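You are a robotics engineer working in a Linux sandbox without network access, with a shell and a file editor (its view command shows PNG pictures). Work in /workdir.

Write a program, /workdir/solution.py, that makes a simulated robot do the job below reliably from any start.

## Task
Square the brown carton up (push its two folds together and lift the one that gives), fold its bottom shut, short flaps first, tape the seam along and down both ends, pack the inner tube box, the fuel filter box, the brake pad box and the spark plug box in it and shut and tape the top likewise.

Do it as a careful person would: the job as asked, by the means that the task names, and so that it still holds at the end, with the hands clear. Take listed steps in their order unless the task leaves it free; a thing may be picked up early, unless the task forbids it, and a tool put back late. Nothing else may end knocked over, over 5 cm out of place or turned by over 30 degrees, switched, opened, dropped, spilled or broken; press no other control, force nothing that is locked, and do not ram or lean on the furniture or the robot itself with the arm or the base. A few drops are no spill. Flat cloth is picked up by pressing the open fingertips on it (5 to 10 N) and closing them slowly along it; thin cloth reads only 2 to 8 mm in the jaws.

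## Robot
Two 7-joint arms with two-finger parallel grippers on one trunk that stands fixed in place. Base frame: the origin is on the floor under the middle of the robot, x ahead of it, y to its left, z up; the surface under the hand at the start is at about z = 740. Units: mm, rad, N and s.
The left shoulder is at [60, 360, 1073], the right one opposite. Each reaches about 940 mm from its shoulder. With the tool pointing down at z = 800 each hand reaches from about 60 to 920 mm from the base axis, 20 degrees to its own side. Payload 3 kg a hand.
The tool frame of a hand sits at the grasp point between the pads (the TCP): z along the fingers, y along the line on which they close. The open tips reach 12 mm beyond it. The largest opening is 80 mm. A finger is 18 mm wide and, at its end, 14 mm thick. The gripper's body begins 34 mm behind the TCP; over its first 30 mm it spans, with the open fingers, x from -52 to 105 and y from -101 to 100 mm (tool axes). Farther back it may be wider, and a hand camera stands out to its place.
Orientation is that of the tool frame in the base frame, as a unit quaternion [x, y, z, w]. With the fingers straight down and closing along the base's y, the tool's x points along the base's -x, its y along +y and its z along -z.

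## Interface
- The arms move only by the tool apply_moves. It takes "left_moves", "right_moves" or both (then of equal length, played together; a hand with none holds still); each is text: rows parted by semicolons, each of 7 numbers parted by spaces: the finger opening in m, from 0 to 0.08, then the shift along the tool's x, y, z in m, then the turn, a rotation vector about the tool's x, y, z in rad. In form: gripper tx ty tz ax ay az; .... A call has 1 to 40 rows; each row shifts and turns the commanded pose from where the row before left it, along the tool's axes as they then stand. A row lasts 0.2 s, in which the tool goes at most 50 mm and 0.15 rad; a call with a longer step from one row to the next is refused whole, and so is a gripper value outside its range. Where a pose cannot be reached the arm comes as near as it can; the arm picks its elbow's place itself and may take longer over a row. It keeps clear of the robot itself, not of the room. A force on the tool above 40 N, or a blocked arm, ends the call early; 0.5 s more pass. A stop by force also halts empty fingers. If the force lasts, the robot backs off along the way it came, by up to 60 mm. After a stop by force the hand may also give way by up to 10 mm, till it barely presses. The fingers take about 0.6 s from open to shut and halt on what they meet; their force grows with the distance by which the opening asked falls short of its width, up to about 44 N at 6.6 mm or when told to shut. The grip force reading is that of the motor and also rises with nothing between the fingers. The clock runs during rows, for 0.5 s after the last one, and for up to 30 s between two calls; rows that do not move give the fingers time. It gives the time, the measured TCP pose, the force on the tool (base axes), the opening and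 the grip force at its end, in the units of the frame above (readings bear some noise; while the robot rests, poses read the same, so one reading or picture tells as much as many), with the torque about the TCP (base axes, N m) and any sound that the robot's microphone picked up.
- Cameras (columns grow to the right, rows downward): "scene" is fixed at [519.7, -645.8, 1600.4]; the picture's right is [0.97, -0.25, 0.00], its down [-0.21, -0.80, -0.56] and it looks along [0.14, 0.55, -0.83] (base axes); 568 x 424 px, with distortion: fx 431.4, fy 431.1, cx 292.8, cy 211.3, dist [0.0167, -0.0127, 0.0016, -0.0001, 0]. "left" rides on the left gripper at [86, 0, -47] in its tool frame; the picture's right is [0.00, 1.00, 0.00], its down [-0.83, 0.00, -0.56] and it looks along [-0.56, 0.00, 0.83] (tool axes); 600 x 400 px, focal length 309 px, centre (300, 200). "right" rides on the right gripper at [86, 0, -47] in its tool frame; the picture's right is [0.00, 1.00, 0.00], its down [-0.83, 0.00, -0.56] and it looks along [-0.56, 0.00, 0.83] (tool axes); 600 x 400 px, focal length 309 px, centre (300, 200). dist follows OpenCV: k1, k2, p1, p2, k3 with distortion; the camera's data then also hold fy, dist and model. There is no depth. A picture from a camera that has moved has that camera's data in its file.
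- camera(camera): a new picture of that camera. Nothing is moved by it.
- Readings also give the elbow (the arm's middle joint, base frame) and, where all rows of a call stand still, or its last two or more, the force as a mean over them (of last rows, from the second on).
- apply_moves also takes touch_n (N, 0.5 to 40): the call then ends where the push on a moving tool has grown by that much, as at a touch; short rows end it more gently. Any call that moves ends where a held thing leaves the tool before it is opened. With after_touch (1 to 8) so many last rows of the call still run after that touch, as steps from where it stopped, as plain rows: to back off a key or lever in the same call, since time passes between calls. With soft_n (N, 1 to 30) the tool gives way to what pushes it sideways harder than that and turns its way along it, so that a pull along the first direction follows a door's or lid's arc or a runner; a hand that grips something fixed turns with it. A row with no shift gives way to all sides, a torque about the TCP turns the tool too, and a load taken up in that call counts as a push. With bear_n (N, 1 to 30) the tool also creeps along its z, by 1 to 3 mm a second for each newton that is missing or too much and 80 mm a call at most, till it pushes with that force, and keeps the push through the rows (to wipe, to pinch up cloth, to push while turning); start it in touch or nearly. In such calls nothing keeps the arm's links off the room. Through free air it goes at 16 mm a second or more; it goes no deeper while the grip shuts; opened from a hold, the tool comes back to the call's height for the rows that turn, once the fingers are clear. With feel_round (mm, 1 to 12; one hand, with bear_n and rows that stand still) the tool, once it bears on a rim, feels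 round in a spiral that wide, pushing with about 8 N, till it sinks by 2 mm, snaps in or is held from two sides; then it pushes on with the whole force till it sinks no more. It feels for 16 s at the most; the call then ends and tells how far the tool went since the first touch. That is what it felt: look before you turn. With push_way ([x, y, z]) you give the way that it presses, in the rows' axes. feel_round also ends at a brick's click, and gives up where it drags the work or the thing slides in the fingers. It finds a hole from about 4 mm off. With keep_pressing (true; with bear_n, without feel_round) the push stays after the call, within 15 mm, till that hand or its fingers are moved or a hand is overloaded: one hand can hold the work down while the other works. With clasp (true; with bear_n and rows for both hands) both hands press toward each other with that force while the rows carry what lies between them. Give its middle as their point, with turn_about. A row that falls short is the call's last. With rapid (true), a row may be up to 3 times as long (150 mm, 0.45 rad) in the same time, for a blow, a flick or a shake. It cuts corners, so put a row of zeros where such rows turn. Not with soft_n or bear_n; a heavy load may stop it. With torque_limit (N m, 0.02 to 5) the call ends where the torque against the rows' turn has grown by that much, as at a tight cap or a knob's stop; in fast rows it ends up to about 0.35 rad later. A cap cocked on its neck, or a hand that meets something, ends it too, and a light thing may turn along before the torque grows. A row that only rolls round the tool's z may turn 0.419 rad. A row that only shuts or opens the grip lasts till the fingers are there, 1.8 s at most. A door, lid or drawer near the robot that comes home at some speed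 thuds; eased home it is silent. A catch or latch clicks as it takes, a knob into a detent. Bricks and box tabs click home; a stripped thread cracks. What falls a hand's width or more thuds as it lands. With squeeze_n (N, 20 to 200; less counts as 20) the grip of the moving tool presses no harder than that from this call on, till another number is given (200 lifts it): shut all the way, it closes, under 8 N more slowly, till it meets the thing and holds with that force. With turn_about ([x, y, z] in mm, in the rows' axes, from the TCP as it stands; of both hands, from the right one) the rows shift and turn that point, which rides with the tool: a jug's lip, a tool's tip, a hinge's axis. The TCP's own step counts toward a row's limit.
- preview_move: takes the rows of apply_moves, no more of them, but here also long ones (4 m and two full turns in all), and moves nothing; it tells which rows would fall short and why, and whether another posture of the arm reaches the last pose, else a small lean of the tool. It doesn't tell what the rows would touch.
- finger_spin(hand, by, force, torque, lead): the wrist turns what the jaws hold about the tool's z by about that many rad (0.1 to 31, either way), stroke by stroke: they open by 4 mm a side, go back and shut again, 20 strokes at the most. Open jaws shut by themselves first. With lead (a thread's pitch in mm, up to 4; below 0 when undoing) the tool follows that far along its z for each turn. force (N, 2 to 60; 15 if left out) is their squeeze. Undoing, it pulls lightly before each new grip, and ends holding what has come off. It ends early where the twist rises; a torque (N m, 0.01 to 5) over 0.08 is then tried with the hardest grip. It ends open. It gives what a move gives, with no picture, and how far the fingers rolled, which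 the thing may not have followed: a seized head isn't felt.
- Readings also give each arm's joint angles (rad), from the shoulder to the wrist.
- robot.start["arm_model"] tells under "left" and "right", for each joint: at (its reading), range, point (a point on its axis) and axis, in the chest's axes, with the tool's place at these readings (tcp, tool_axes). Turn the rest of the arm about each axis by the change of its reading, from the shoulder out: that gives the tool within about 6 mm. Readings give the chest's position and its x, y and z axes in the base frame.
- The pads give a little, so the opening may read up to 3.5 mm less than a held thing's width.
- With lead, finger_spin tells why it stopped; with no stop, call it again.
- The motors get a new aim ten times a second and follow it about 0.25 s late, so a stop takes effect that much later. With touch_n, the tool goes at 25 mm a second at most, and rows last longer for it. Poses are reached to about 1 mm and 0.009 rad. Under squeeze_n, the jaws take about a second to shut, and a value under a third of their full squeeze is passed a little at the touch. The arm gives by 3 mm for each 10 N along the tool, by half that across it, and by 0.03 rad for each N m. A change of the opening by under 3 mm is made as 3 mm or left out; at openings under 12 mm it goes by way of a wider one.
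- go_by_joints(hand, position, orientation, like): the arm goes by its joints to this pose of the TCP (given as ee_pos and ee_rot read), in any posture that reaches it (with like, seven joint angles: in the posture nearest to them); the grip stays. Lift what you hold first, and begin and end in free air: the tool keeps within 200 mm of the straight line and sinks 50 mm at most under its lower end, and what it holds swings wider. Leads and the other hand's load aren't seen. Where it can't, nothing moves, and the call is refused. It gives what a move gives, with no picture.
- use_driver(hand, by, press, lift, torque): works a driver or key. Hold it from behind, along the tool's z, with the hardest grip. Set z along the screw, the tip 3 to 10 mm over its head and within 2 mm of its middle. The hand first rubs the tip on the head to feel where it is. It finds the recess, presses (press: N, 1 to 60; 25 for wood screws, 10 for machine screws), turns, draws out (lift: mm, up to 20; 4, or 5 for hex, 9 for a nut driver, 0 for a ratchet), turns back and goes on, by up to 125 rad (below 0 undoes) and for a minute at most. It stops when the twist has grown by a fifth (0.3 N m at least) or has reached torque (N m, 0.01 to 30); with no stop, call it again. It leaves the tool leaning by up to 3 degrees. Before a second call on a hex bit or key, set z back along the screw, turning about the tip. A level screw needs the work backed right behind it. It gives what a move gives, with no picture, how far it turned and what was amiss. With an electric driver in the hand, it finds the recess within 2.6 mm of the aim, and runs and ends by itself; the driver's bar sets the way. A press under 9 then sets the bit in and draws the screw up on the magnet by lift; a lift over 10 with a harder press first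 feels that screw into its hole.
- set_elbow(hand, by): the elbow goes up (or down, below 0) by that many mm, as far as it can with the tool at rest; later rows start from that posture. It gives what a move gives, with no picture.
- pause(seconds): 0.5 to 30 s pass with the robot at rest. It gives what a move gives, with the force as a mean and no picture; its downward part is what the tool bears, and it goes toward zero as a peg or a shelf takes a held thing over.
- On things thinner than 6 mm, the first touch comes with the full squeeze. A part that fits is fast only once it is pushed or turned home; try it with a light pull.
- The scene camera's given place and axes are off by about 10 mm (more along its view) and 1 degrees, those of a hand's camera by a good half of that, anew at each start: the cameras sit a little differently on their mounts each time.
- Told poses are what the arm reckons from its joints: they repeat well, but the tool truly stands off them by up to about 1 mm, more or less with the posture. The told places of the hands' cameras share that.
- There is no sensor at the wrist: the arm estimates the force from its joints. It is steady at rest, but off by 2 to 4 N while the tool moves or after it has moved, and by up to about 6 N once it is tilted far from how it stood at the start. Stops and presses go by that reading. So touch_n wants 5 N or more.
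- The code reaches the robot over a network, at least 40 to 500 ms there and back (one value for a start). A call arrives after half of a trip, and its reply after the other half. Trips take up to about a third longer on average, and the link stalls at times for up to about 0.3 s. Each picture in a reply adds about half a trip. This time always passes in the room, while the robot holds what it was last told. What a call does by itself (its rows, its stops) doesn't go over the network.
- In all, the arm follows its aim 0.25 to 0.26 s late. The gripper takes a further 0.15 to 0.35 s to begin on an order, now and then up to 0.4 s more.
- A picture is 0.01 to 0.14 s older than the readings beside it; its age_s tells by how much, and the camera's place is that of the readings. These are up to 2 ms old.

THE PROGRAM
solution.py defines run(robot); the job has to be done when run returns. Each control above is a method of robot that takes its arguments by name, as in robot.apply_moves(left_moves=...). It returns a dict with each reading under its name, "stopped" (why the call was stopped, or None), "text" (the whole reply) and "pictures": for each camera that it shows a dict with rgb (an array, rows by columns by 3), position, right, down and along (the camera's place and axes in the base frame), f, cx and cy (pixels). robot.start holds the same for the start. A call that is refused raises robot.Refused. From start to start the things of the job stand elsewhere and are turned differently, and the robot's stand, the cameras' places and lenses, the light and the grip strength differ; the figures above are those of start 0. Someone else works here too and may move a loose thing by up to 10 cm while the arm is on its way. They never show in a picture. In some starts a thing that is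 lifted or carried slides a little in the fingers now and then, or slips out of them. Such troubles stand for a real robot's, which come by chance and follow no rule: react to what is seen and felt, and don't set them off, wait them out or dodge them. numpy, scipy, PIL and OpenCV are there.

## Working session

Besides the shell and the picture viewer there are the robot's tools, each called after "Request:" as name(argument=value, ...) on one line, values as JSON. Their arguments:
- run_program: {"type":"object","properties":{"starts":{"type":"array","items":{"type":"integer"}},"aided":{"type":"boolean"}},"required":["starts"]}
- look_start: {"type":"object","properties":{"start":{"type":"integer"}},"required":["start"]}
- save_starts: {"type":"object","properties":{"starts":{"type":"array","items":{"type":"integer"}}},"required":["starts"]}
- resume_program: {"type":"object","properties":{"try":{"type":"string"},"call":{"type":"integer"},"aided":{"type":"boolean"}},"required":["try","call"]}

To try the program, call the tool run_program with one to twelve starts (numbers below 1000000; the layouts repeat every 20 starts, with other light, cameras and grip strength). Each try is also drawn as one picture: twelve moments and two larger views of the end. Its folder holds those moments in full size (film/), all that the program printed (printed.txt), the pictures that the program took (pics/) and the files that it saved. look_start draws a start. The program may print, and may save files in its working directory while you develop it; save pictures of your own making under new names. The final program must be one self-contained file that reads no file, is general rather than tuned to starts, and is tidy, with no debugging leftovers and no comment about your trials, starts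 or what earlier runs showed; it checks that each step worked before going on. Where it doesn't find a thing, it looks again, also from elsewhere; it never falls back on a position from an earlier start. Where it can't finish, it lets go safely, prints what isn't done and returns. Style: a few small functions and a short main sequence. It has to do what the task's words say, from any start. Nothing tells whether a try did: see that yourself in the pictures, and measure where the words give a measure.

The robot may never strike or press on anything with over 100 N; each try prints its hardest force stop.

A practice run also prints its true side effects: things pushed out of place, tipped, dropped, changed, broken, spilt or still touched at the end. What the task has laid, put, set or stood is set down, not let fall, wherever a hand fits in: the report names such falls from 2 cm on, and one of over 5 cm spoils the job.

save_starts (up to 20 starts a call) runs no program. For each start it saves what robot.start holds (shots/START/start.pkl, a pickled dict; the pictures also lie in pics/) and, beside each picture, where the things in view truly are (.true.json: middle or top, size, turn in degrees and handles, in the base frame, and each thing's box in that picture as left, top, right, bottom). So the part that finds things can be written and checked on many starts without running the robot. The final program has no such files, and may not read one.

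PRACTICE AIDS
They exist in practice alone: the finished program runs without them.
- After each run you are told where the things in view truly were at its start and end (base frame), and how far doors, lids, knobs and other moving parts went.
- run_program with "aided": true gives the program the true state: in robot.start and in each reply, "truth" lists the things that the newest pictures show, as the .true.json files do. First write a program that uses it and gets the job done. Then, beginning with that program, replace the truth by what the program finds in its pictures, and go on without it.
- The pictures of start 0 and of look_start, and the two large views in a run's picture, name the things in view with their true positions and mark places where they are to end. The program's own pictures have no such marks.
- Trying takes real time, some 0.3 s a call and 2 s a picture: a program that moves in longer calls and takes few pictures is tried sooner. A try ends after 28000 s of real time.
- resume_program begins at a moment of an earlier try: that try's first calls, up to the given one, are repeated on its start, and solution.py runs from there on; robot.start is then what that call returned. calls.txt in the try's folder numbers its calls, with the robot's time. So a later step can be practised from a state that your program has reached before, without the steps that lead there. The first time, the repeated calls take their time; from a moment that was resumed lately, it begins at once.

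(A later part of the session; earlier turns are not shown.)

```bash
cd /workdir && cat build.sh && wc -l src/*.py && cat src/a_core.py
```

```text
#!/bin/bash
# build.sh [experiment [snapshot.pkl]]: solution.py = src/*.py (+ dev/dbg.py + BLOB + experiment)
cd /workdir
if [ -n "$1" ]; then cat src/*.py dev/dbg.py > solution.py
  if [ -n "$2" ]; then python3 -c "import base64,zlib,sys; print('BLOB = %r' % base64.b64encode(zlib.compress(open('$2','rb').read())))" >> solution.py; fi
  cat dev/$1.py >> solution.py
else cat src/*.py > solution.py; fi
python3 -m py_compile solution.py
  344 src/a_core.py
  112 src/b_things.py
  173 src/c_poses.py
  215 src/d_vision.py
  214 src/e_table.py
  158 src/f_carton.py
  135 src/g_take.py
  131 src/h_tape.py
   91 src/i_pack.py
   74 src/j_main.py
 1647 total
"""Squares a flat carton up, tapes its bottom, packs four boxes and tapes its top.

Lengths are in mm, angles in degrees (joints in rad), poses are 4 x 4 matrices in the base frame.
"""
import cv2
import numpy as np
from scipy.optimize import least_squares
from scipy.spatial import cKDTree
from scipy.spatial.distance import cdist
from scipy.spatial.transform import Rotation

HANDS = ('left', 'right')
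SIDE = {'left': 1, 'right': -1}
OTHER = {'left': 'right', 'right': 'left'}
X, Y, Z = np.eye(3)
TABLE = 740.0


class Trouble(Exception):
    """A step has not worked."""


class Failure(Exception):
    """The job cannot be finished."""


# ---------------------------------------------------------------- geometry

def unit(v):
    return np.asarray(v, float) / np.linalg.norm(v)


def sin(deg):
    return np.sin(np.radians(deg))


def cos(deg):
    return np.cos(np.radians(deg))


def rot(vec):
    return cv2.Rodrigues(np.array(vec, float))[0]


def rotvec(R):
    return cv2.Rodrigues(np.ascontiguousarray(R))[0].ravel()


def pose(p=(0, 0, 0), R=np.eye(3)):
    T = np.eye(4)
    T[:3, :3], T[:3, 3] = R, p
    return T


def shift(x=0, y=0, z=0):
    return pose((x, y, z))


def turn(axis, deg):
    return pose(R=rot(np.radians(deg) * np.asarray(axis)))


def inv(T):
    return pose(-T[:3, :3].T @ T[:3, 3], T[:3, :3].T)


def apply(T, points):
    return np.asarray(points, float) @ T[:3, :3].T + T[:3, 3]


def tool(point, along, camera_side, at=(0, 0, 0)):
    """The tool pose that has its point `at` on `point`, with the fingers `along` a direction."""
    z = unit(along)
    x = unit(camera_side - z * (z @ camera_side))
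    R = np.column_stack([x, np.cross(z, x), z])
    return pose(np.asarray(point, float) - R @ at, R)


def between(A, B, s):
    R = A[:3, :3] @ rot(s * rotvec(A[:3, :3].T @ B[:3, :3]))
    return pose(A[:3, 3] + s * (B[:3, 3] - A[:3, 3]), R)


def gap(A, B):
    """The distance (mm) and the angle (rad) between two poses."""
    return np.linalg.norm(A[:3, 3] - B[:3, 3]), np.linalg.norm(rotvec(A[:3, :3].T @ B[:3, :3]))


def raised(T, height):
    return shift(z=max(0, TABLE + height - T[2, 3])) @ T


def together(steps):
    """Both hands' paths from a list of their poses."""
    return {h: [step[h] for step in steps] for h in HANDS}


# ---------------------------------------------------------------- the arms

# Balls (x, y, z, radius) that cover a hand with its wrist, and a forearm (back from the wrist, towards its inner side).
HAND_BALLS = np.array([(0, 0, -230, 48), (0, 0, -180, 48), (0, 0, -130, 48), (0, -65, -70, 38), (0, 65, -70, 38), (88, 0, -66, 22)])
FOREARM_BALLS = np.array([(390, 0, 85), (300, 0, 60), (240, 0, 60), (170, 75, 40), (110, 75, 40), (50, 75, 40), (0, 75, 52), (0, 0, 52)])


def hand_balls(T):
    return np.c_[apply(T, HAND_BALLS[:, :3]), HAND_BALLS[:, 3]]


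class Arm:
    """A model of one arm that follows a path as the real one does (damped least squares)."""

    def __init__(self, start, hand):
        model, chest = start['arm_model'][hand], np.array(start['chest position'])
        self.side, self.at = SIDE[hand], np.array(model['at'])
        self.low, self.high = np.array(model['range']).T
        self.points = np.array(model['point']) + chest
        self.axes = np.array([unit(a) for a in model['axis']])
        self.cross = np.array([np.cross(np.eye(3), a) for a in self.axes])
        self.tcp = pose(np.array(model['tcp']) + chest, rot(rotvec(np.array(model['tool_axes']).T)))
        self.neighbour = np.zeros((1, 4))       # the balls of the other arm and of tall things

    def forward(self, q):
        """The tool's pose and each joint's point and axis."""
        d = (q - self.at)[:, None, None]
        T = np.tile(np.eye(4), (7, 1, 1))
        T[:, :3, :3] += np.sin(d) * self.cross + (1 - np.cos(d)) * self.cross @ self.cross
        T[:, :3, 3] = self.points - np.einsum('nij,nj->ni', T[:, :3, :3], self.points)
        for i in range(1, 7):
            T[i] = T[i - 1] @ T[i]
        points = np.einsum('nij,nj->ni', T[:, :3, :3], self.points) + T[:, :3, 3]
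        return T[6] @ self.tcp, points, np.einsum('nij,nj->ni', T[:, :3, :3], self.axes)

    def solve(self, goal, q, rounds=40, weight=1.0):
        """Joint angles near q for a pose, or None. With weight 0 only the position counts."""
        for _ in range(rounds):
            T, points, axes = self.forward(q)
            miss = np.r_[(goal[:3, 3] - T[:3, 3]) / 300, weight * rotvec(goal[:3, :3] @ T[:3, :3].T)]
            if np.abs(miss).max() < 1e-3:
                return q
            arm = (T[:3, 3] - points) / 300
            J = np.vstack([(axes[:, [1, 2, 0]] * arm[:, [2, 0, 1]] - axes[:, [2, 0, 1]] * arm[:, [1, 2, 0]]).T, weight * axes.T])
            step = J.T @ np.linalg.solve(J @ J.T + 1e-3 * np.eye(6), miss)
            free = (q + step > self.low) & (q + step < self.high)
            if not free.all():
                J = J * free
                step = J.T @ np.linalg.solve(J @ J.T + 1e-3 * np.eye(6), miss)
            q = np.clip(q + step * 0.4 / max(0.4, np.abs(step).max()), self.low, self.high)
        return None

    def forearm(self, points, axes):
        return np.c_[points[5] + self.side * FOREARM_BALLS[:, :2] @ (axes[4], -axes[5]), FOREARM_BALLS[:, 2]]

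    def ease(self, q):
        """How far (about in rad) a posture is from joint limits, the table, the trunk and the shoulder's housing.
        It counts for less where the forearm is near its neighbours."""
        T, points, axes = self.forward(q)
        elbow, wrist, camera = points[3], points[5], apply(T, (108, 0, -25)) - points[1]
        housing = np.linalg.norm(camera - axes[1] * np.clip(camera @ axes[1], -85, 85))
        own = min(0.5, (q - self.low).min(), (self.high - q).min(), q[3] - 0.6, (elbow[2] - 950) / 250,
                  (self.side * elbow[1] - 60) / 250, (wrist[2] - 850) / 100, (housing - 80) / 150)
        balls = self.forearm(points, axes)
        apart = (cdist(balls[:, :3], self.neighbour[:, :3]) - balls[:, 3:] - self.neighbour[:, 3]).min()
        return own * np.interp(apart, (-60, 0, 50), (0.02, 0.2, 1))

    def follow(self, q, path):
        """The least ease on a path that begins in the posture q (below 0: not all is reached), and the last posture."""
        A, least = self.forward(q)[0], self.ease(q)
        for B in path:
            mm, rad = gap(A, B)
            count = int(max(mm / 60, rad / 0.25)) + 1
            for k in range(1, count + 1):
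                q = self.solve(between(A, B, k / count), q, 10)
                if q is None:
                    return -9.0, None
                least = min(least, self.ease(q))
            A = B
        return least, q

    def best_posture(self, path, q, tries=40):
        """The posture in which to begin a path, preferring those near q, and its ease."""
        rng = np.random.default_rng(0)
        seeds = [q] + list(rng.uniform([-1.2, -0.3, -1.2, 1, -2, 0.2, -3.6], [1.2, 1.2, 1.2, 2.8, 2, 2.5, 2], (tries, 7)))
        found, best = [], (-np.inf, None, -9.0)
        for seed in seeds:
            new = self.solve(path[0], seed)
            if new is not None and all(np.abs(new - old).max() > 0.25 for old in found):
                found.append(new)
                ease = self.follow(new, path[1:])[0]
                score = ease - 0.025 * np.abs(new - q).sum()
                if score > best[0]:
                    best = score, new, ease
        return best[1:]

    def above(self, T, height):
        """The pose over T at some height, moved towards the shoulder or away from it as the arm's reach asks."""
        T = raised(T, height)
        for _ in range(30):
            wrist = apply(inv(T), self.points[1]) + 210 * Z
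            reach = np.hypot(np.hypot(*wrist[:2]) - 88, wrist[2])
            if 290 < reach < 690:
                break
            T = pose(10 * np.sign(reach - 500) * unit((self.points[1] - T[:3, 3]) * (1, 1, 0))) @ T
        return T


class Rig:
    """The robot, with the poses and openings that its hands were last told."""

    def __init__(self, robot):
        self.robot, self.now = robot, robot.start
        self.arm = {h: Arm(robot.start, h) for h in HANDS}
        self.aim = {h: self.pose(h) for h in HANDS}
        self.jaw = {h: min(80.0, self.width(h)) for h in HANDS}
        self.scenery = lambda: np.zeros((0, 4))     # gives balls that cover the tall things

    def pose(self, hand):
        return pose(self.now[hand + '_ee_pos'], Rotation.from_quat(self.now[hand + '_ee_rot']).as_matrix())

    def joints(self, hand):
        return np.array(self.now[hand + '_joint angles'])

    def force(self, hand):
        return np.array(self.now[hand + '_contact_force'])

    def width(self, hand):
        return self.now[hand + '_gripper_width']

    def holds(self, hand):
        return self.jaw[hand] == 0 and self.width(hand) > 10

    def heard(self, sound):
        return any(sound in line for line in self.now['text'].splitlines() if line.startswith('heard'))

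    def rows(self, hand, path):
        rows = []
        for A, B in zip([self.aim[hand]] + path, path):
            D = inv(A) @ B
            rows.append(' '.join('%.6f' % v for v in (self.jaw[hand] / 1000, *D[:3, 3] / 1000, *rotvec(D[:3, :3]))))
        return '; '.join(rows)

    def move(self, step=35, swing=0.13, rest=0, options=None, **paths):
        """Moves one hand or both in step through their poses. Tells whether the move was cut short."""
        paths = {h: list(p) if np.ndim(p) == 3 else [p] for h, p in paths.items()}
        fine = {h: [self.aim[h]] for h in paths}
        for goals in zip(*paths.values()):
            legs = {h: (fine[h][-1], goal) for h, goal in zip(paths, goals)}
            count = int(max(max(mm / step, rad / swing) for mm, rad in (gap(*leg) for leg in legs.values()))) + 1
            for h, leg in legs.items():
                fine[h] += [between(*leg, k / count) for k in range(1, count + 1)]
        fine = {h: p[1:] + p[-1:] * rest for h, p in fine.items()}
        for first in range(0, len(next(iter(fine.values()))), 40):
            part = {h: p[first:first + 40] for h, p in fine.items()}
            self.now = self.robot.apply_moves(**{h + '_moves': self.rows(h, p) for h, p in part.items()}, **(options or {}))
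            cut = self.now['stopped'] or 'out of reach' in self.now['text']
            for h, p in part.items():
                self.aim[h] = self.pose(h) if cut else p[-1]
            if cut:
                return True
        return False

    def go(self, *args, **paths):
        """A move that nothing should cut short."""
        if self.move(*args, **paths):
            raise Trouble(self.now['stopped'] or 'a pose is out of reach')

    def grip(self, squeeze=None, **openings):
        self.jaw.update(openings)
        self.move(options=squeeze and {'squeeze_n': squeeze}, **{h: self.aim[h] for h in openings})

    def hop(self, hand, T, q):
        self.now = self.robot.go_by_joints(hand=hand, position=T[:3, 3].tolist(), like=q.tolist(),
                                           orientation=Rotation.from_matrix(T[:3, :3]).as_quat().tolist())
        self.aim[hand] = self.pose(hand)
        if self.now['stopped']:
            raise Trouble(self.now['stopped'])

    def swing_to(self, hand, T, q, depth=0):
        """Goes by the joints to the pose T in the posture q, halving the way where the hand would sink or the arm refuses."""
        arm, half, middle = self.arm[hand], (self.joints(hand) + q) / 2, between(self.aim[hand], T, 0.5)
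        if depth == 3 or arm.forward(half)[0][2, 3] > middle[2, 3] - 40:
            try:
                return self.hop(hand, T, q)
            except self.robot.Refused:
                if depth == 3:
                    raise Trouble('the %s arm finds no way' % hand)
        level = arm.solve(middle, half, weight=0.0)
        half = half if level is None else level
        self.swing_to(hand, arm.forward(half)[0], half, depth + 1)
        self.swing_to(hand, T, q, depth + 1)

    def minding(self, hand, beside=()):
        """A hand's arm, which knows where the tall things and the other arm are and in which poses the other hand is going to be."""
        other = self.arm[OTHER[hand]]
        T, points, axes = other.forward(self.joints(OTHER[hand]))
        self.arm[hand].neighbour = np.vstack([self.scenery(), other.forearm(points, axes)] + [hand_balls(B) for B in (T, *beside)])
        return self.arm[hand]

    def travel(self, hand, path, height, beside=()):
        """Goes by way of a safe height to the path's first pose, in a posture that suits all of the path.
        The posture is changed higher up, since the hand swings out as it does so."""
        arm = self.minding(hand, beside)
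        self.aim[hand] = self.pose(hand)
        up, over, higher, high = (arm.above(T, z) for z in (height, height + 80) for T in (self.aim[hand], path[0]))
        ease = arm.follow(self.joints(hand), [up, over] + path)[0]
        q, best = (None, -9) if ease > 0.3 else arm.best_posture([high, over] + path, self.joints(hand))
        if max(ease, best) < 0:
            raise Trouble('the %s arm does not reach' % hand)
        if ease > min(best - 0.1, 0.3):
            self.go(48, **{hand: [up, over, path[0]]})
        else:
            rise = [up, higher] if arm.follow(self.joints(hand), [up, higher])[0] > 0.08 else [up]
            if self.move(48, **{hand: rise}) and self.now['stopped']:
                raise Trouble(self.now['stopped'])
            self.swing_to(hand, high, q)
            self.go(48, **{hand: [over, path[0]]})

    def bring(self, paths, height, jaw):
        """Both hands travel to the start of their paths."""
        self.jaw.update(left=jaw, right=jaw)
        for hand in HANDS:
            self.travel(hand, paths[hand], height, paths[OTHER[hand]])

    def let_go(self):
        """What a hand still holds is lowered until it rests. Then the hands rise."""
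        for hand in reversed(HANDS):
            if self.holds(hand):
                here = self.pose(hand)
                self.move(10, options={'touch_n': 8}, **{hand: shift(z=TABLE + 15 - here[2, 3]) @ here})
                self.grip(**{hand: min(80, self.width(hand) + 10)})
            self.move(**{hand: self.arm[hand].above(self.aim[hand], 300)})


def persistent(step):
    """A step that has not worked is begun anew, after the hands have let go."""
    def attempts(rig, *args):
        for _ in range(6):
            try:
                return step(rig, *args)
            except Trouble as trouble:
                why = str(trouble)
                print('Trying again: %s.' % why)
                rig.let_go()
        raise Failure(why)
    return attempts
```

```bash
cd /workdir && cat src/b_things.py src/c_poses.py src/f_carton.py
```

```text
# ---------------------------------------------------------------- the things
# A shape is a list of convex parts, each given by its corners. Its frame lies on the table.

LONG, SHORT, FLAP, CARD = 210.0, 150.0, 75.0, 3.5
FLOOR = 2 * CARD
HINGE = {'bottom': 187.0, 'top': 112.5}     # the height of the long flaps' hinges with that side up
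BOXES = {'inner tube box': ('blue', (105, 50, 44)), 'fuel filter box': ('green', (75, 42, 40)),
         'brake pad box': ('red', (80, 52, 22)), 'spark plug box': ('yellow', (88, 28, 26))}


def block(xs, ys, zs):
    return np.array([(x, y, z) for x in xs for y in ys for z in zs], float)


def drum(x, y, radius, zs):
    return np.array([(x + radius * cos(a), y + radius * sin(a), z) for a in range(0, 360, 15) for z in zs])


def box_shape(length, width, height, base=0):
    return lambda: [block((-length / 2, length / 2), (-width / 2, width / 2), (base, base + height))]


def box_sides(length, width, height):
    return box_shape(length, width, height), box_shape(length, height, width), box_shape(width, height, length)


def gun_shape(roll=0, spin=0, height=29):
    """The tape gun, with its frame under the roll's middle and x towards the roller. Unturned, it lies on its good side."""
    plate = np.array([(x, y, z) for x, y in ((-70, -39), (-71, 19), (27, 20), (105, -52), (99, -61)) for z in (-29, -27)])
    parts = [drum(0, 0, 54, (-24.5, 24)), block((-189, -59.5), (-37.5, -15.5), (-13, 12)), drum(104.5, -59.2, 12, (-26.5, 25)), plate]
    parts = [apply(shift(z=height) @ turn(X, roll) @ turn(Z, spin), part) for part in parts]
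    return lambda: parts


def gun_sides():
    """The gun on its good side, turned over, and standing on either edge."""
    return gun_shape(), gun_shape(180, 0, 27), gun_shape(-90, -21.2, 54), gun_shape(90, 6.5, 59)


def flat_shape():
    """The flat carton, with its frame on the crease that rests on the table and y towards the left fold."""
    return [block((-131, 131), (0, 207), (0, CARD)), block((-131, 131), (-148, 60), (9, 12.7)), block((-128.5, 128.5), (60, 207), (5, 9))]


def shut_shape(side, skew, *flaps):
    """The carton with its bottom or its top up and shut, and x along its long side. Its corners are out of square by the skew."""
    walls = block((-LONG / 2 - CARD, LONG / 2 + CARD), (-SHORT / 2 - CARD, SHORT / 2 + CARD), (0, HINGE[side] + 1))
    return lambda: [part @ np.array([[1, 0, 0], [sin(skew), cos(skew), 0], [0, 0, 1]]) for part in (walls, *flaps)]


def open_shape(side):
    """The same with the upper flaps (both short ones, the left and the right one) folded inward by their angles."""
    def shape(skew, short, left, right):
        flaps = []
        for s, angle in ((1, left), (-1, right)):
            flaps.append(apply(shift(s * LONG / 2, 0, HINGE[side] - CARD) @ turn(Y, -s * short), block((0, s * CARD), (-71, 71), (0, FLAP))))
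            flaps.append(apply(shift(0, s * SHORT / 2, HINGE[side]) @ turn(X, s * angle), block((-103, 103), (0, s * CARD), (0, FLAP))))
        return shut_shape(side, skew, *flaps)()
    return shape


def lying_shape(far):
    """The carton on a short wall, leaning to the left by the skew. It reaches `far` beyond its walls' middle."""
    def shape(skew):
        corners = block((-130, far), (-SHORT / 2 - CARD, SHORT / 2 + CARD), (0, LONG + 2 * CARD))
        return [corners @ np.array([[1, 0, 0], [0, 1, 0], [0, sin(skew), cos(skew)]])]
    return shape


def solid(xs, ys, zs, spacing=12):
    """Points all through a block."""
    return block(*(np.linspace(a, b, int(abs(b - a) / spacing) + 2) for a, b in (xs, ys, zs)))


def hand_points(jaw):
    """Points all through a hand, in its tool frame: body, camera, bracket, wrist and fingers."""
    parts = [((-20, 20), (-102, 102), (-105, -34)), ((20, 106), (-12, 12), (-82, -50)), ((-52, -20), (-17, 17), (-82, -46)),
             ((-45, 45), (-45, 45), (-260, -105), 20)]
    for s in (1, -1):
        parts += [((-9, 9), (s * jaw / 2, s * (jaw / 2 + 14)), (-10, 12), 7), ((-10, 10), (s * jaw / 2, s * (jaw / 2 + 25)), (-34, -12), 7)]
    return np.vstack([solid(*part) for part in parts])


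class Thing:
    """A thing on the table, with a shape for each side that it may lie on. Its state is x, y, yaw and the
    angles that its shape takes."""

    def __init__(self, name, colour, *sides):
        self.name, self.colour, self.sides, self.shape, self.state = name, colour, sides, sides[0], np.zeros(3)
        self.ground = 'bare'        # the colour that it is seen against

    @property
    def size(self):
        return np.ptp(self.shape()[0], axis=0)

    @property
    def frame(self):
        return place(*self.state[:3])

    def become(self, shape, frame, *angles):
        self.shape, self.state = shape, np.r_[frame[:2, 3], np.degrees(np.arctan2(frame[1, 0], frame[0, 0])), angles]

    def parts(self, state=None):
        state = self.state if state is None else state
        T = place(*state[:3])
        return [apply(T, part) for part in self.shape(*state[3:])]


def place(x, y, yaw):
    return pose((x, y, TABLE)) @ turn(Z, yaw)


# ---------------------------------------------------------------- hand poses on the carton
# `rim` is the standing carton's frame at the height of its long flaps' hinges.

# A quarter turn away from the robot: the middle's height before and after, the spot to hold, the hands' lean and slope.
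FLIPS = {'stand': (108.5, 130.5, (0, 45), -58, 14), 'tip': (130.5, 108.5, (-30, 20), -58, 0), 'right': (108.5, 59, (-38, 55), -75, 14)}

# A finger's way round a flap: the flap's angle, the distance from the hinge and the finger's outward lean.
SHORT_ARC = ((-12, 58, 3), (0, 58, 3), (20, 56, 5), (40, 52, 9), (60, 48, 12), (90, 42, 15), (130, 42, 13), (90, 42, 15), (55, 48, 12))
LONG_ARC = ((-66, 92, 30), (-72, 64, 30), (-56, 58, 30), (-35, 58, 25), (-15, 58, 20), (0, 58, 20), (20, 56, 20), (40, 52, 25),
            (60, 48, 30), (75, 46, 30), (88, 46, 30))
END_ARC = ((125, 100), (125, 52), (40, 46), (22, 35), (7, 21), (2, 10), (0, 0), (0, -9))      # the y and z of end_hold


def lifted(poses, mm):
    return {h: shift(z=mm) @ T for h, T in poses.items()}


def station(spot, hand):
    """A pose beside the work spot in which the hand's camera sees all of the carton."""
    out = SIDE[hand] * spot[:3, 1]
    return tool(spot[:3, 3] + 250 * out + 290 * Z, -Z * cos(14) - out * sin(14), out)


def drag_poses(edge, z):
    """Both hands with their fingertips on top of the flat carton."""
    return {'left': edge @ tool((0, 165, z - 3), -Z * cos(15) - Y * sin(15), Y, at=(-9, 0, 12)),
            'right': edge @ tool((0, -80, z), -Z, -Y, at=(0, 0, 12))}


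def fold_poses(edge, left, right, leans=(0, 0), press=0.0):
    """Both hands with the sides of their fingers on the two folds. `edge` is the frame of the crease that rests
    on the table; the long wall rises from it to the left by the angle `left`, the short one by `right`."""
    skin = CARD * sin((left + right) / 2) - press
    folds = (0, LONG * cos(left) + skin, 5 + LONG * sin(left)), (0, -SHORT * cos(right) - skin, 6 + SHORT * sin(right))
    return {h: edge @ tool(fold, (0, -SIDE[h] * sin(lean), -cos(lean)), SIDE[h] * Y, at=(-9, 0, 8))
            for h, fold, lean in zip(HANDS, folds, leans)}


def opening_stages(edge, spot):
    """The carton opens past square, so that its creases set, on its way to the spot, and lies down there on a
    short wall. Each stage holds the arguments of fold_poses."""
    last = spot @ shift(y=SHORT / 2 + 1)
    stages = [(between(edge, last, (1 - cos(a)) / (1 - cos(66.5))), a, a, [np.clip(0.8 * a - 12, 0, 32)] * 2, max(0, 180 * cos(a) - 165))
              for a in (6, 10, 15, 22, 30, 37, 45, 52, 60, 64, 66.5)]
    return stages + [(last, left, right, (32, lean), 0) for left, right, lean in ((60, 55, 32), (62, 36, 28), (65, 24, 20), (68, 16, 20))]


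def flip_poses(flip, here, there, angle, lift, squeeze):
    """Both hands with their fingertips on the long walls, `angle` degrees into a quarter turn from here to there."""
    before, after, (x, z), lean, slope = FLIPS[flip]
    middle = between(here, there, angle / 90) @ shift(z=before * cos(angle) + after * sin(angle) + lift) @ turn(Y, angle)
    top = X * sin(lean) + Z * cos(lean)
    return {h: middle @ tool((x, s * (SHORT / 2 + CARD - squeeze), z), -s * Y * cos(slope) - top * sin(slope), top, at=(9, 0, 12))
            for h, s in SIDE.items()}


def flip_way(flip, here, there):
    return [flip_poses(flip, here, there, angle, 12, 4) for angle in range(0, 91, 10)] + [flip_poses(flip, here, there, 90, 1, 4)]


def wall_poses(frame, z, gap):
    """Both hands from above, with their fingertips `gap` away from the long walls."""
    return {h: frame @ tool((0, s * (SHORT / 2 + CARD + gap), z), -s * Y - Z, s * Y, at=(-9, 0, 12)) for h, s in SIDE.items()}


def flap_pose(hinge, out, camera_side, angle, radius, lean, finger=0.0, aside=0):
    """A fingertip (at the tool's y = `finger`) on the outside of a flap that is folded by `angle`."""
    along, face = Z * cos(angle) - out * sin(angle), out * cos(angle) + Z * sin(angle)
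    T = tool(hinge + radius * along, -Z * cos(lean) - out * sin(lean) - aside, camera_side, at=(0, finger, 5))
    return pose(face * (CARD + np.abs(face @ T[:3, :3]) @ (9, 7, 7))) @ T


def short_flap_poses(rim, *arc):
    """The left hand's inner finger on the far short flap and the right one's on the near one."""
    return {h: rim @ flap_pose(s * X * LONG / 2 - Z * CARD, s * X, s * (Y * cos(10) + X * sin(10)), *arc, finger=-47, aside=0.45 * s * Y)
            for h, s in SIDE.items()}


def long_flap_pose(rim, hand, *arc):
    s = SIDE[hand]
    return rim @ flap_pose(np.array([18 - 28 * s, s * SHORT / 2, 0]), s * Y, s * Y, *arc)


def short_hold(rim, z, y=48):
    """The left hand with a finger on each short flap, clear of the right long flap's way."""
    return rim @ tool((0, y, z), -Z, Y, at=(0, 0, 12))


def end_hold(rim, z, y=0):
    """The left hand with a finger on each long flap, at their near end."""
    return rim @ shift(-62, y, CARD + z) @ turn(Z, -35) @ turn(Y, -25) @ tool((0, 0, 0), -Z, -X, at=(9, 0, 12))


def side_hold(rim, z):
    """The left hand with a finger on the left long flap, clear of the tape's way."""
    return rim @ shift(z=z) @ flap_pose(np.array([20, SHORT / 2, 0]), Y, -X, 90, 17, 42, finger=-47)


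def step_aside(rim):
    return [end_hold(rim, 35), end_hold(rim, 70, 110), rim @ shift(y=50) @ inv(rim) @ side_hold(rim, 42), side_hold(rim, 12)]


def spread_poses(rim, angle):
    """Both hands on the insides of the long flaps, which are bent outward by `angle`."""
    lean = 15 if angle < 30 else 5
    return {h: rim @ tool((0, s * (SHORT / 2 + 58 * sin(angle)), 58 * cos(angle)), -Z * cos(lean) - s * Y * sin(lean), s * Y, at=(9, 0, 12))
            for h, s in SIDE.items()}


# Ways to hold a box by one end: the hand's tilt, and how far in from the end and down from the top it grips.
BOX_GRIPS = ((0, 25, 2), (24, 14, 7), (35, 6, 3))
# Each box's lane (its y in the carton) and the grip that suits its layer.
PACKING = {'inner tube box': (-25, 1), 'fuel filter box': (30, 2), 'brake pad box': (-25, 0), 'spark plug box': (30, 0)}


def box_grip(box, tilt, inward, down):
    length, _, height = box.size
    return tool((inward - length / 2, 0, height - down), X * sin(tilt) - Z * cos(tilt), X)


def box_ways(grip):
    return [[turn(Z, end) @ grip] for end in (0, 180)]


def shove_pose(thing, yaw, lean):
    """The shut fingers on top of a thing. If they lean, they touch it on the side from which they come."""
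    top = thing.frame @ shift(*0.3 * np.sign(lean) * thing.size[:2] * (cos(yaw), sin(yaw)), thing.shape()[0][:, 2].max())
    return top @ turn(Z, yaw) @ turn(Y, lean) @ tool((0, 0, 0), -Z, X, at=(9 * np.sign(lean), 0, 12))


def put_pose(frame, x, y):
    """The hand as deep in the carton as its body, which lies across the long walls, lets it go."""
    return frame @ tool((x, y, 81), -Z, -np.sign(x) * X)


def peer_pose(frame, end):
    """A pose towards one end (1 or -1) from which the hand's camera sees all of the carton's floor."""
    return frame @ tool((28 * end, 0, 262), -end * X * sin(15) - Z * cos(15), -end * X)


# The gun is held tilted, so that its handle's end rests against the hand's camera and its weight cannot turn it.
GUN_GRIP = shift(-78.5, -26.2, 27) @ turn(Y, -17) @ tool((0, 0, 0), -Z, -X)
ROLLER = np.array([105, -57.2, 29])
HANDLE = 22.0       # its width between the fingers
LEG = 52.0          # how far the tape runs down the ends

# The way of the handle's end (x, z, the fingers' tilt) when the gun is lifted till it hangs, and when it is laid down again.
GUN_UP = ((-171, 28, 0), (-171, 330, 25), (-171, 330, 0))
GUN_DOWN = ((55, 330, 0), (55, 330, 25), *((116 - 287 * cos(a) + 28 * sin(a), 287 * sin(a) + 28 * cos(a), a / 3) for a in (72, 55, 35, 20, 8, 0)))
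# The height and the tilt of a gun that is set on its edge, tipped over and left.
GUN_OVER = ((50, 0), (8, 0), (2, 25), (1, 48), (70, 48))


def hang_pose(face, camera_side, x, z, tilt):
    return tool((x, -26.5 * face, z), X * sin(tilt) - Z * cos(tilt), camera_side)


def roll_grip(tilt):
    """The fingers on the roll of a gun that stands on its edge and is tipped to the right."""
    return shift(y=-29) @ turn(X, tilt) @ tool((0, 29, 98), -Z, -X)


def roller_pose(rim, x, z, lean):
    """The right hand with the gun's roller at (x, z) across the seam and the handle leaning towards the robot."""
    return rim @ shift(x, 0, z) @ turn(Y, -lean) @ pose(R=np.column_stack([-Z, X, -Y])) @ pose(-ROLLER) @ GUN_GRIP


def roller_path(rim, way, step):
    """The poses in which the roller runs straight from one (x, z, lean) to the next."""
    legs = [np.linspace(a, b, int(np.abs(np.subtract(a, b) * (1, 1, 3)).max() / step) + 2)[1:] for a, b in zip(way, way[1:])]
    return [roller_pose(rim, *point) for point in np.vstack(legs)]


# ---------------------------------------------------------------- squaring, turning and folding the carton

def drag(rig, table, there):
    """Both hands press on the flat carton and slide it."""
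    edge = table.carton.frame
    rig.bring(together([drag_poses(edge, 80), drag_poses(edge, 9), drag_poses(there, 9)]), 200, jaw=40)
    if table.check(table.carton, *HANDS):
        edge = table.carton.frame
        rig.move(12, **drag_poses(edge, 16))
        rig.move(6, 0.03, 2, {'bear_n': 7}, **together([drag_poses(edge, 16)] * 8 + [drag_poses(there, 16)]))
        rig.go(**drag_poses(there, 80))
        table.carton.become(flat_shape, there)
        table.check(table.carton, *HANDS)


def open_up(rig, table):
    """Pushes the flat carton's folds together and lifts them until it has opened."""
    carton, spot = table.carton, table.spot
    beside = fold_poses(carton.frame, 0, 0, press=-6)
    rig.bring(together([lifted(beside, 80), beside] + [fold_poses(*s) for s in opening_stages(carton.frame, spot)[::2]]), 200, jaw=40)
    if not table.check(carton, *HANDS):
        raise Trouble('the carton has been moved')
    edge = carton.frame
    beside = fold_poses(edge, 0, 0, press=-6)
    rig.go(**lifted(beside, 45))
    pushes = [lifted(fold_poses(edge, 0, 0, press=mm), up) for mm, up in ((6, 0), (6, 0), (6, 6), (6, 6), (13, 6), (15, 8))]
    stuck = rig.move(8, **beside) or rig.move(4, **together(pushes)) \
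        or rig.move(8, **together([fold_poses(*stage) for stage in opening_stages(edge, spot)]))
    for hand, step in (('right', shift(y=-48, z=24)), ('left', shift(y=36, z=18))):
        rig.move(5, **{hand: shift(z=40) @ rig.aim[hand] if stuck else step @ rig.aim[hand]})
    rig.move(**{h: shift(y=30 * SIDE[h], z=60) @ rig.aim[h] for h in HANDS})
    carton.become(lying_shape(130), spot, 20)
    if not table.inspect((flat_shape, edge)):
        raise Trouble('the carton has not opened')


@persistent
def square_up(rig, table):
    for tolerance in (1, 16, 25):
        there = plan_edge(table)
        mm, rad = gap(there, table.carton.frame)
        if mm + 100 * rad < tolerance:
            break
        drag(rig, table, there)
    open_up(rig, table)


@persistent
def flip(rig, table, name, there, shape, *angles):
    """Clasps the carton by its long walls and sets it down there, turned by a quarter turn into this shape."""
    carton = table.carton
    here, before = carton.frame, (carton.shape, carton.frame, *carton.state[3:])
    lean = 0 if name == 'tip' else np.tan(np.radians(carton.state[3]))
    near = flip_poses(name, here @ shift(y=155 * lean), there, 0, 0, -6 - 30 * abs(lean))
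    wide = {h: here @ shift(y=SIDE[h] * (22 + max(0, SIDE[h] * 50 * lean))) @ inv(here) @ T for h, T in near.items()}
    held, way = flip_poses(name, here, there, 0, 0, 4), flip_way(name, here, there)
    rig.bring(together([lifted(wide, 100), wide] + way), 300, jaw=44)
    cut = rig.move(**wide) or rig.move(10, **near) or rig.move(4, **held) \
        or rig.move(15, 0.08, 0, {'clasp': True, 'bear_n': 14}, **together(way))
    if cut:
        rig.move(5, **{h: rig.aim[h] @ shift(z=-25) for h in HANDS})
    else:
        rig.move(5, **together([flip_poses(name, here, there, 90, 1, squeeze) for squeeze in (-4, -25)]))
    rig.move(**lifted(rig.aim, 60))
    carton.become(shape, there, *angles)
    if not table.inspect(before):
        raise Trouble('the carton has not turned over')


@persistent
def straighten(rig, table, side, there, tolerance):
    """If the standing carton is off its place, both hands slide it there between them."""
    carton, z = table.carton, max(HINGE[side] - 55, 90)
    for _ in range(3):
        mm, rad = gap(carton.frame, there)
        if max(mm, 210 * rad) < tolerance:
            return
        wide = wall_poses(carton.frame, z, 15)
        way = [wall_poses(frame, z, mm) for frame, mm in ((carton.frame, -1), (there, -1), (there, 15))]
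        rig.bring(together([lifted(wide, 80), wide] + way), HINGE[side] + 110, jaw=80)
        if not rig.move(**wide):
            rig.move(5, 0.03, **together(way))
        rig.move(**lifted(rig.aim, 80))
        carton.become(carton.shape, there, *carton.state[3:])
        table.inspect()


def rim_of(table, side):
    return table.carton.frame @ shift(z=HINGE[side])


def flap_states(table, side, skew):
    """The carton with its flaps at each stage of their folding."""
    stages = (0, 0, 0), (0, -52, -52), (58, -52, -52), (58, -52, 45), (58, 45, 45), (85, 80, 80)
    return [(open_shape(side), table.carton.frame, skew, *angles) for angles in stages]


@persistent
def spread_flaps(rig, table, side):
    """The long flaps are bent outward until they stay out of the hands' way."""
    arc = [spread_poses(rim_of(table, side), angle) for angle in (-10, *range(0, 111, 10), 90, 70, 50, 35)]
    rig.bring(together([lifted(arc[0], 50)] + arc), HINGE[side] + 140, jaw=60)
    if not rig.move(15, **arc[0]):
        rig.move(15, **together(arc[1:]))
    rig.move(**lifted(rig.aim, 70))
    table.carton.state[5:] = -52
    table.inspect(flap_states(table, side, table.carton.state[3])[0])
    if table.carton.state[5:].max() > -40:
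        raise Trouble('the long flaps do not stay spread')


def crease_short_flaps(rig, table, side):
    """Both short flaps are folded past shut, so that they stay well folded."""
    arc = [short_flap_poses(rim_of(table, side), *step) for step in SHORT_ARC]
    rig.bring(together([lifted(arc[0], 50)] + arc), HINGE[side] + 140, jaw=80)
    rig.go(**arc[0])
    rig.go(12, **together(arc[1:]))
    rig.go(**lifted(rig.aim, 70))
    table.carton.state[4] = 58
    if not table.inspect(flap_states(table, side, table.carton.state[3])[1]):
        raise Trouble('the short flaps have not folded')


def fold_long_flaps(rig, table, side):
    """The left hand holds the short flaps down for the right long flap, which the right hand then keeps shut, and folds the left one."""
    rim, height = rim_of(table, side), HINGE[side] + 120
    left, right = ([long_flap_pose(rim, hand, *step) for step in LONG_ARC] for hand in HANDS)
    holds = [short_hold(rim, 60), short_hold(rim, -2)] if table.carton.state[5] < -35 else []
    rig.jaw.update(left=80, right=40)
    rig.travel('right', [shift(z=40) @ right[0]] + right, height, holds + [left[-2]])
    rig.travel('left', (holds or [shift(z=100) @ left[0]]) + left, height, right[-2:])
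    for z, rig.jaw['left'] in ((24, 80), (12, 73), (-2, 66)) if holds else ():
        rig.go(10, left=short_hold(rim, z))
    rig.go(right=right[0])
    rig.go(12, right=right[1:-1])
    rig.go(6, right=right[-1])
    if holds:
        rig.go(left=[short_hold(rim, z, y) for y, z in ((52, 16), (88, 50), (120, 100))])
    rig.jaw['left'] = 40
    rig.go(left=[raised(left[0], HINGE[side] + 100), left[0]])
    rig.go(12, rest=12, left=left[1:-1])
    rig.go(12, left=[left[-3], left[-5], shift(z=70) @ left[-5]])


def hold_shut(rig, table, side, skew):
    """The left hand takes over from the right one and holds both long flaps down."""
    rim = rim_of(table, side)
    ends = [end_hold(rim, z, y) for y, z in END_ARC]
    rig.jaw['left'] = 80
    rig.travel('left', ends + step_aside(rim), HINGE[side] + 120)
    rig.go(left=ends[1])
    rig.go(10, left=ends[2:])
    rig.go(right=rim @ shift(y=-60, z=80) @ inv(rim) @ rig.aim['right'])
    table.carton.become(shut_shape(side, skew), table.carton.frame)
    if not table.inspect(*flap_states(table, side, skew)[2:5], hands=['right']):
        raise Trouble('the flaps are not shut')
```

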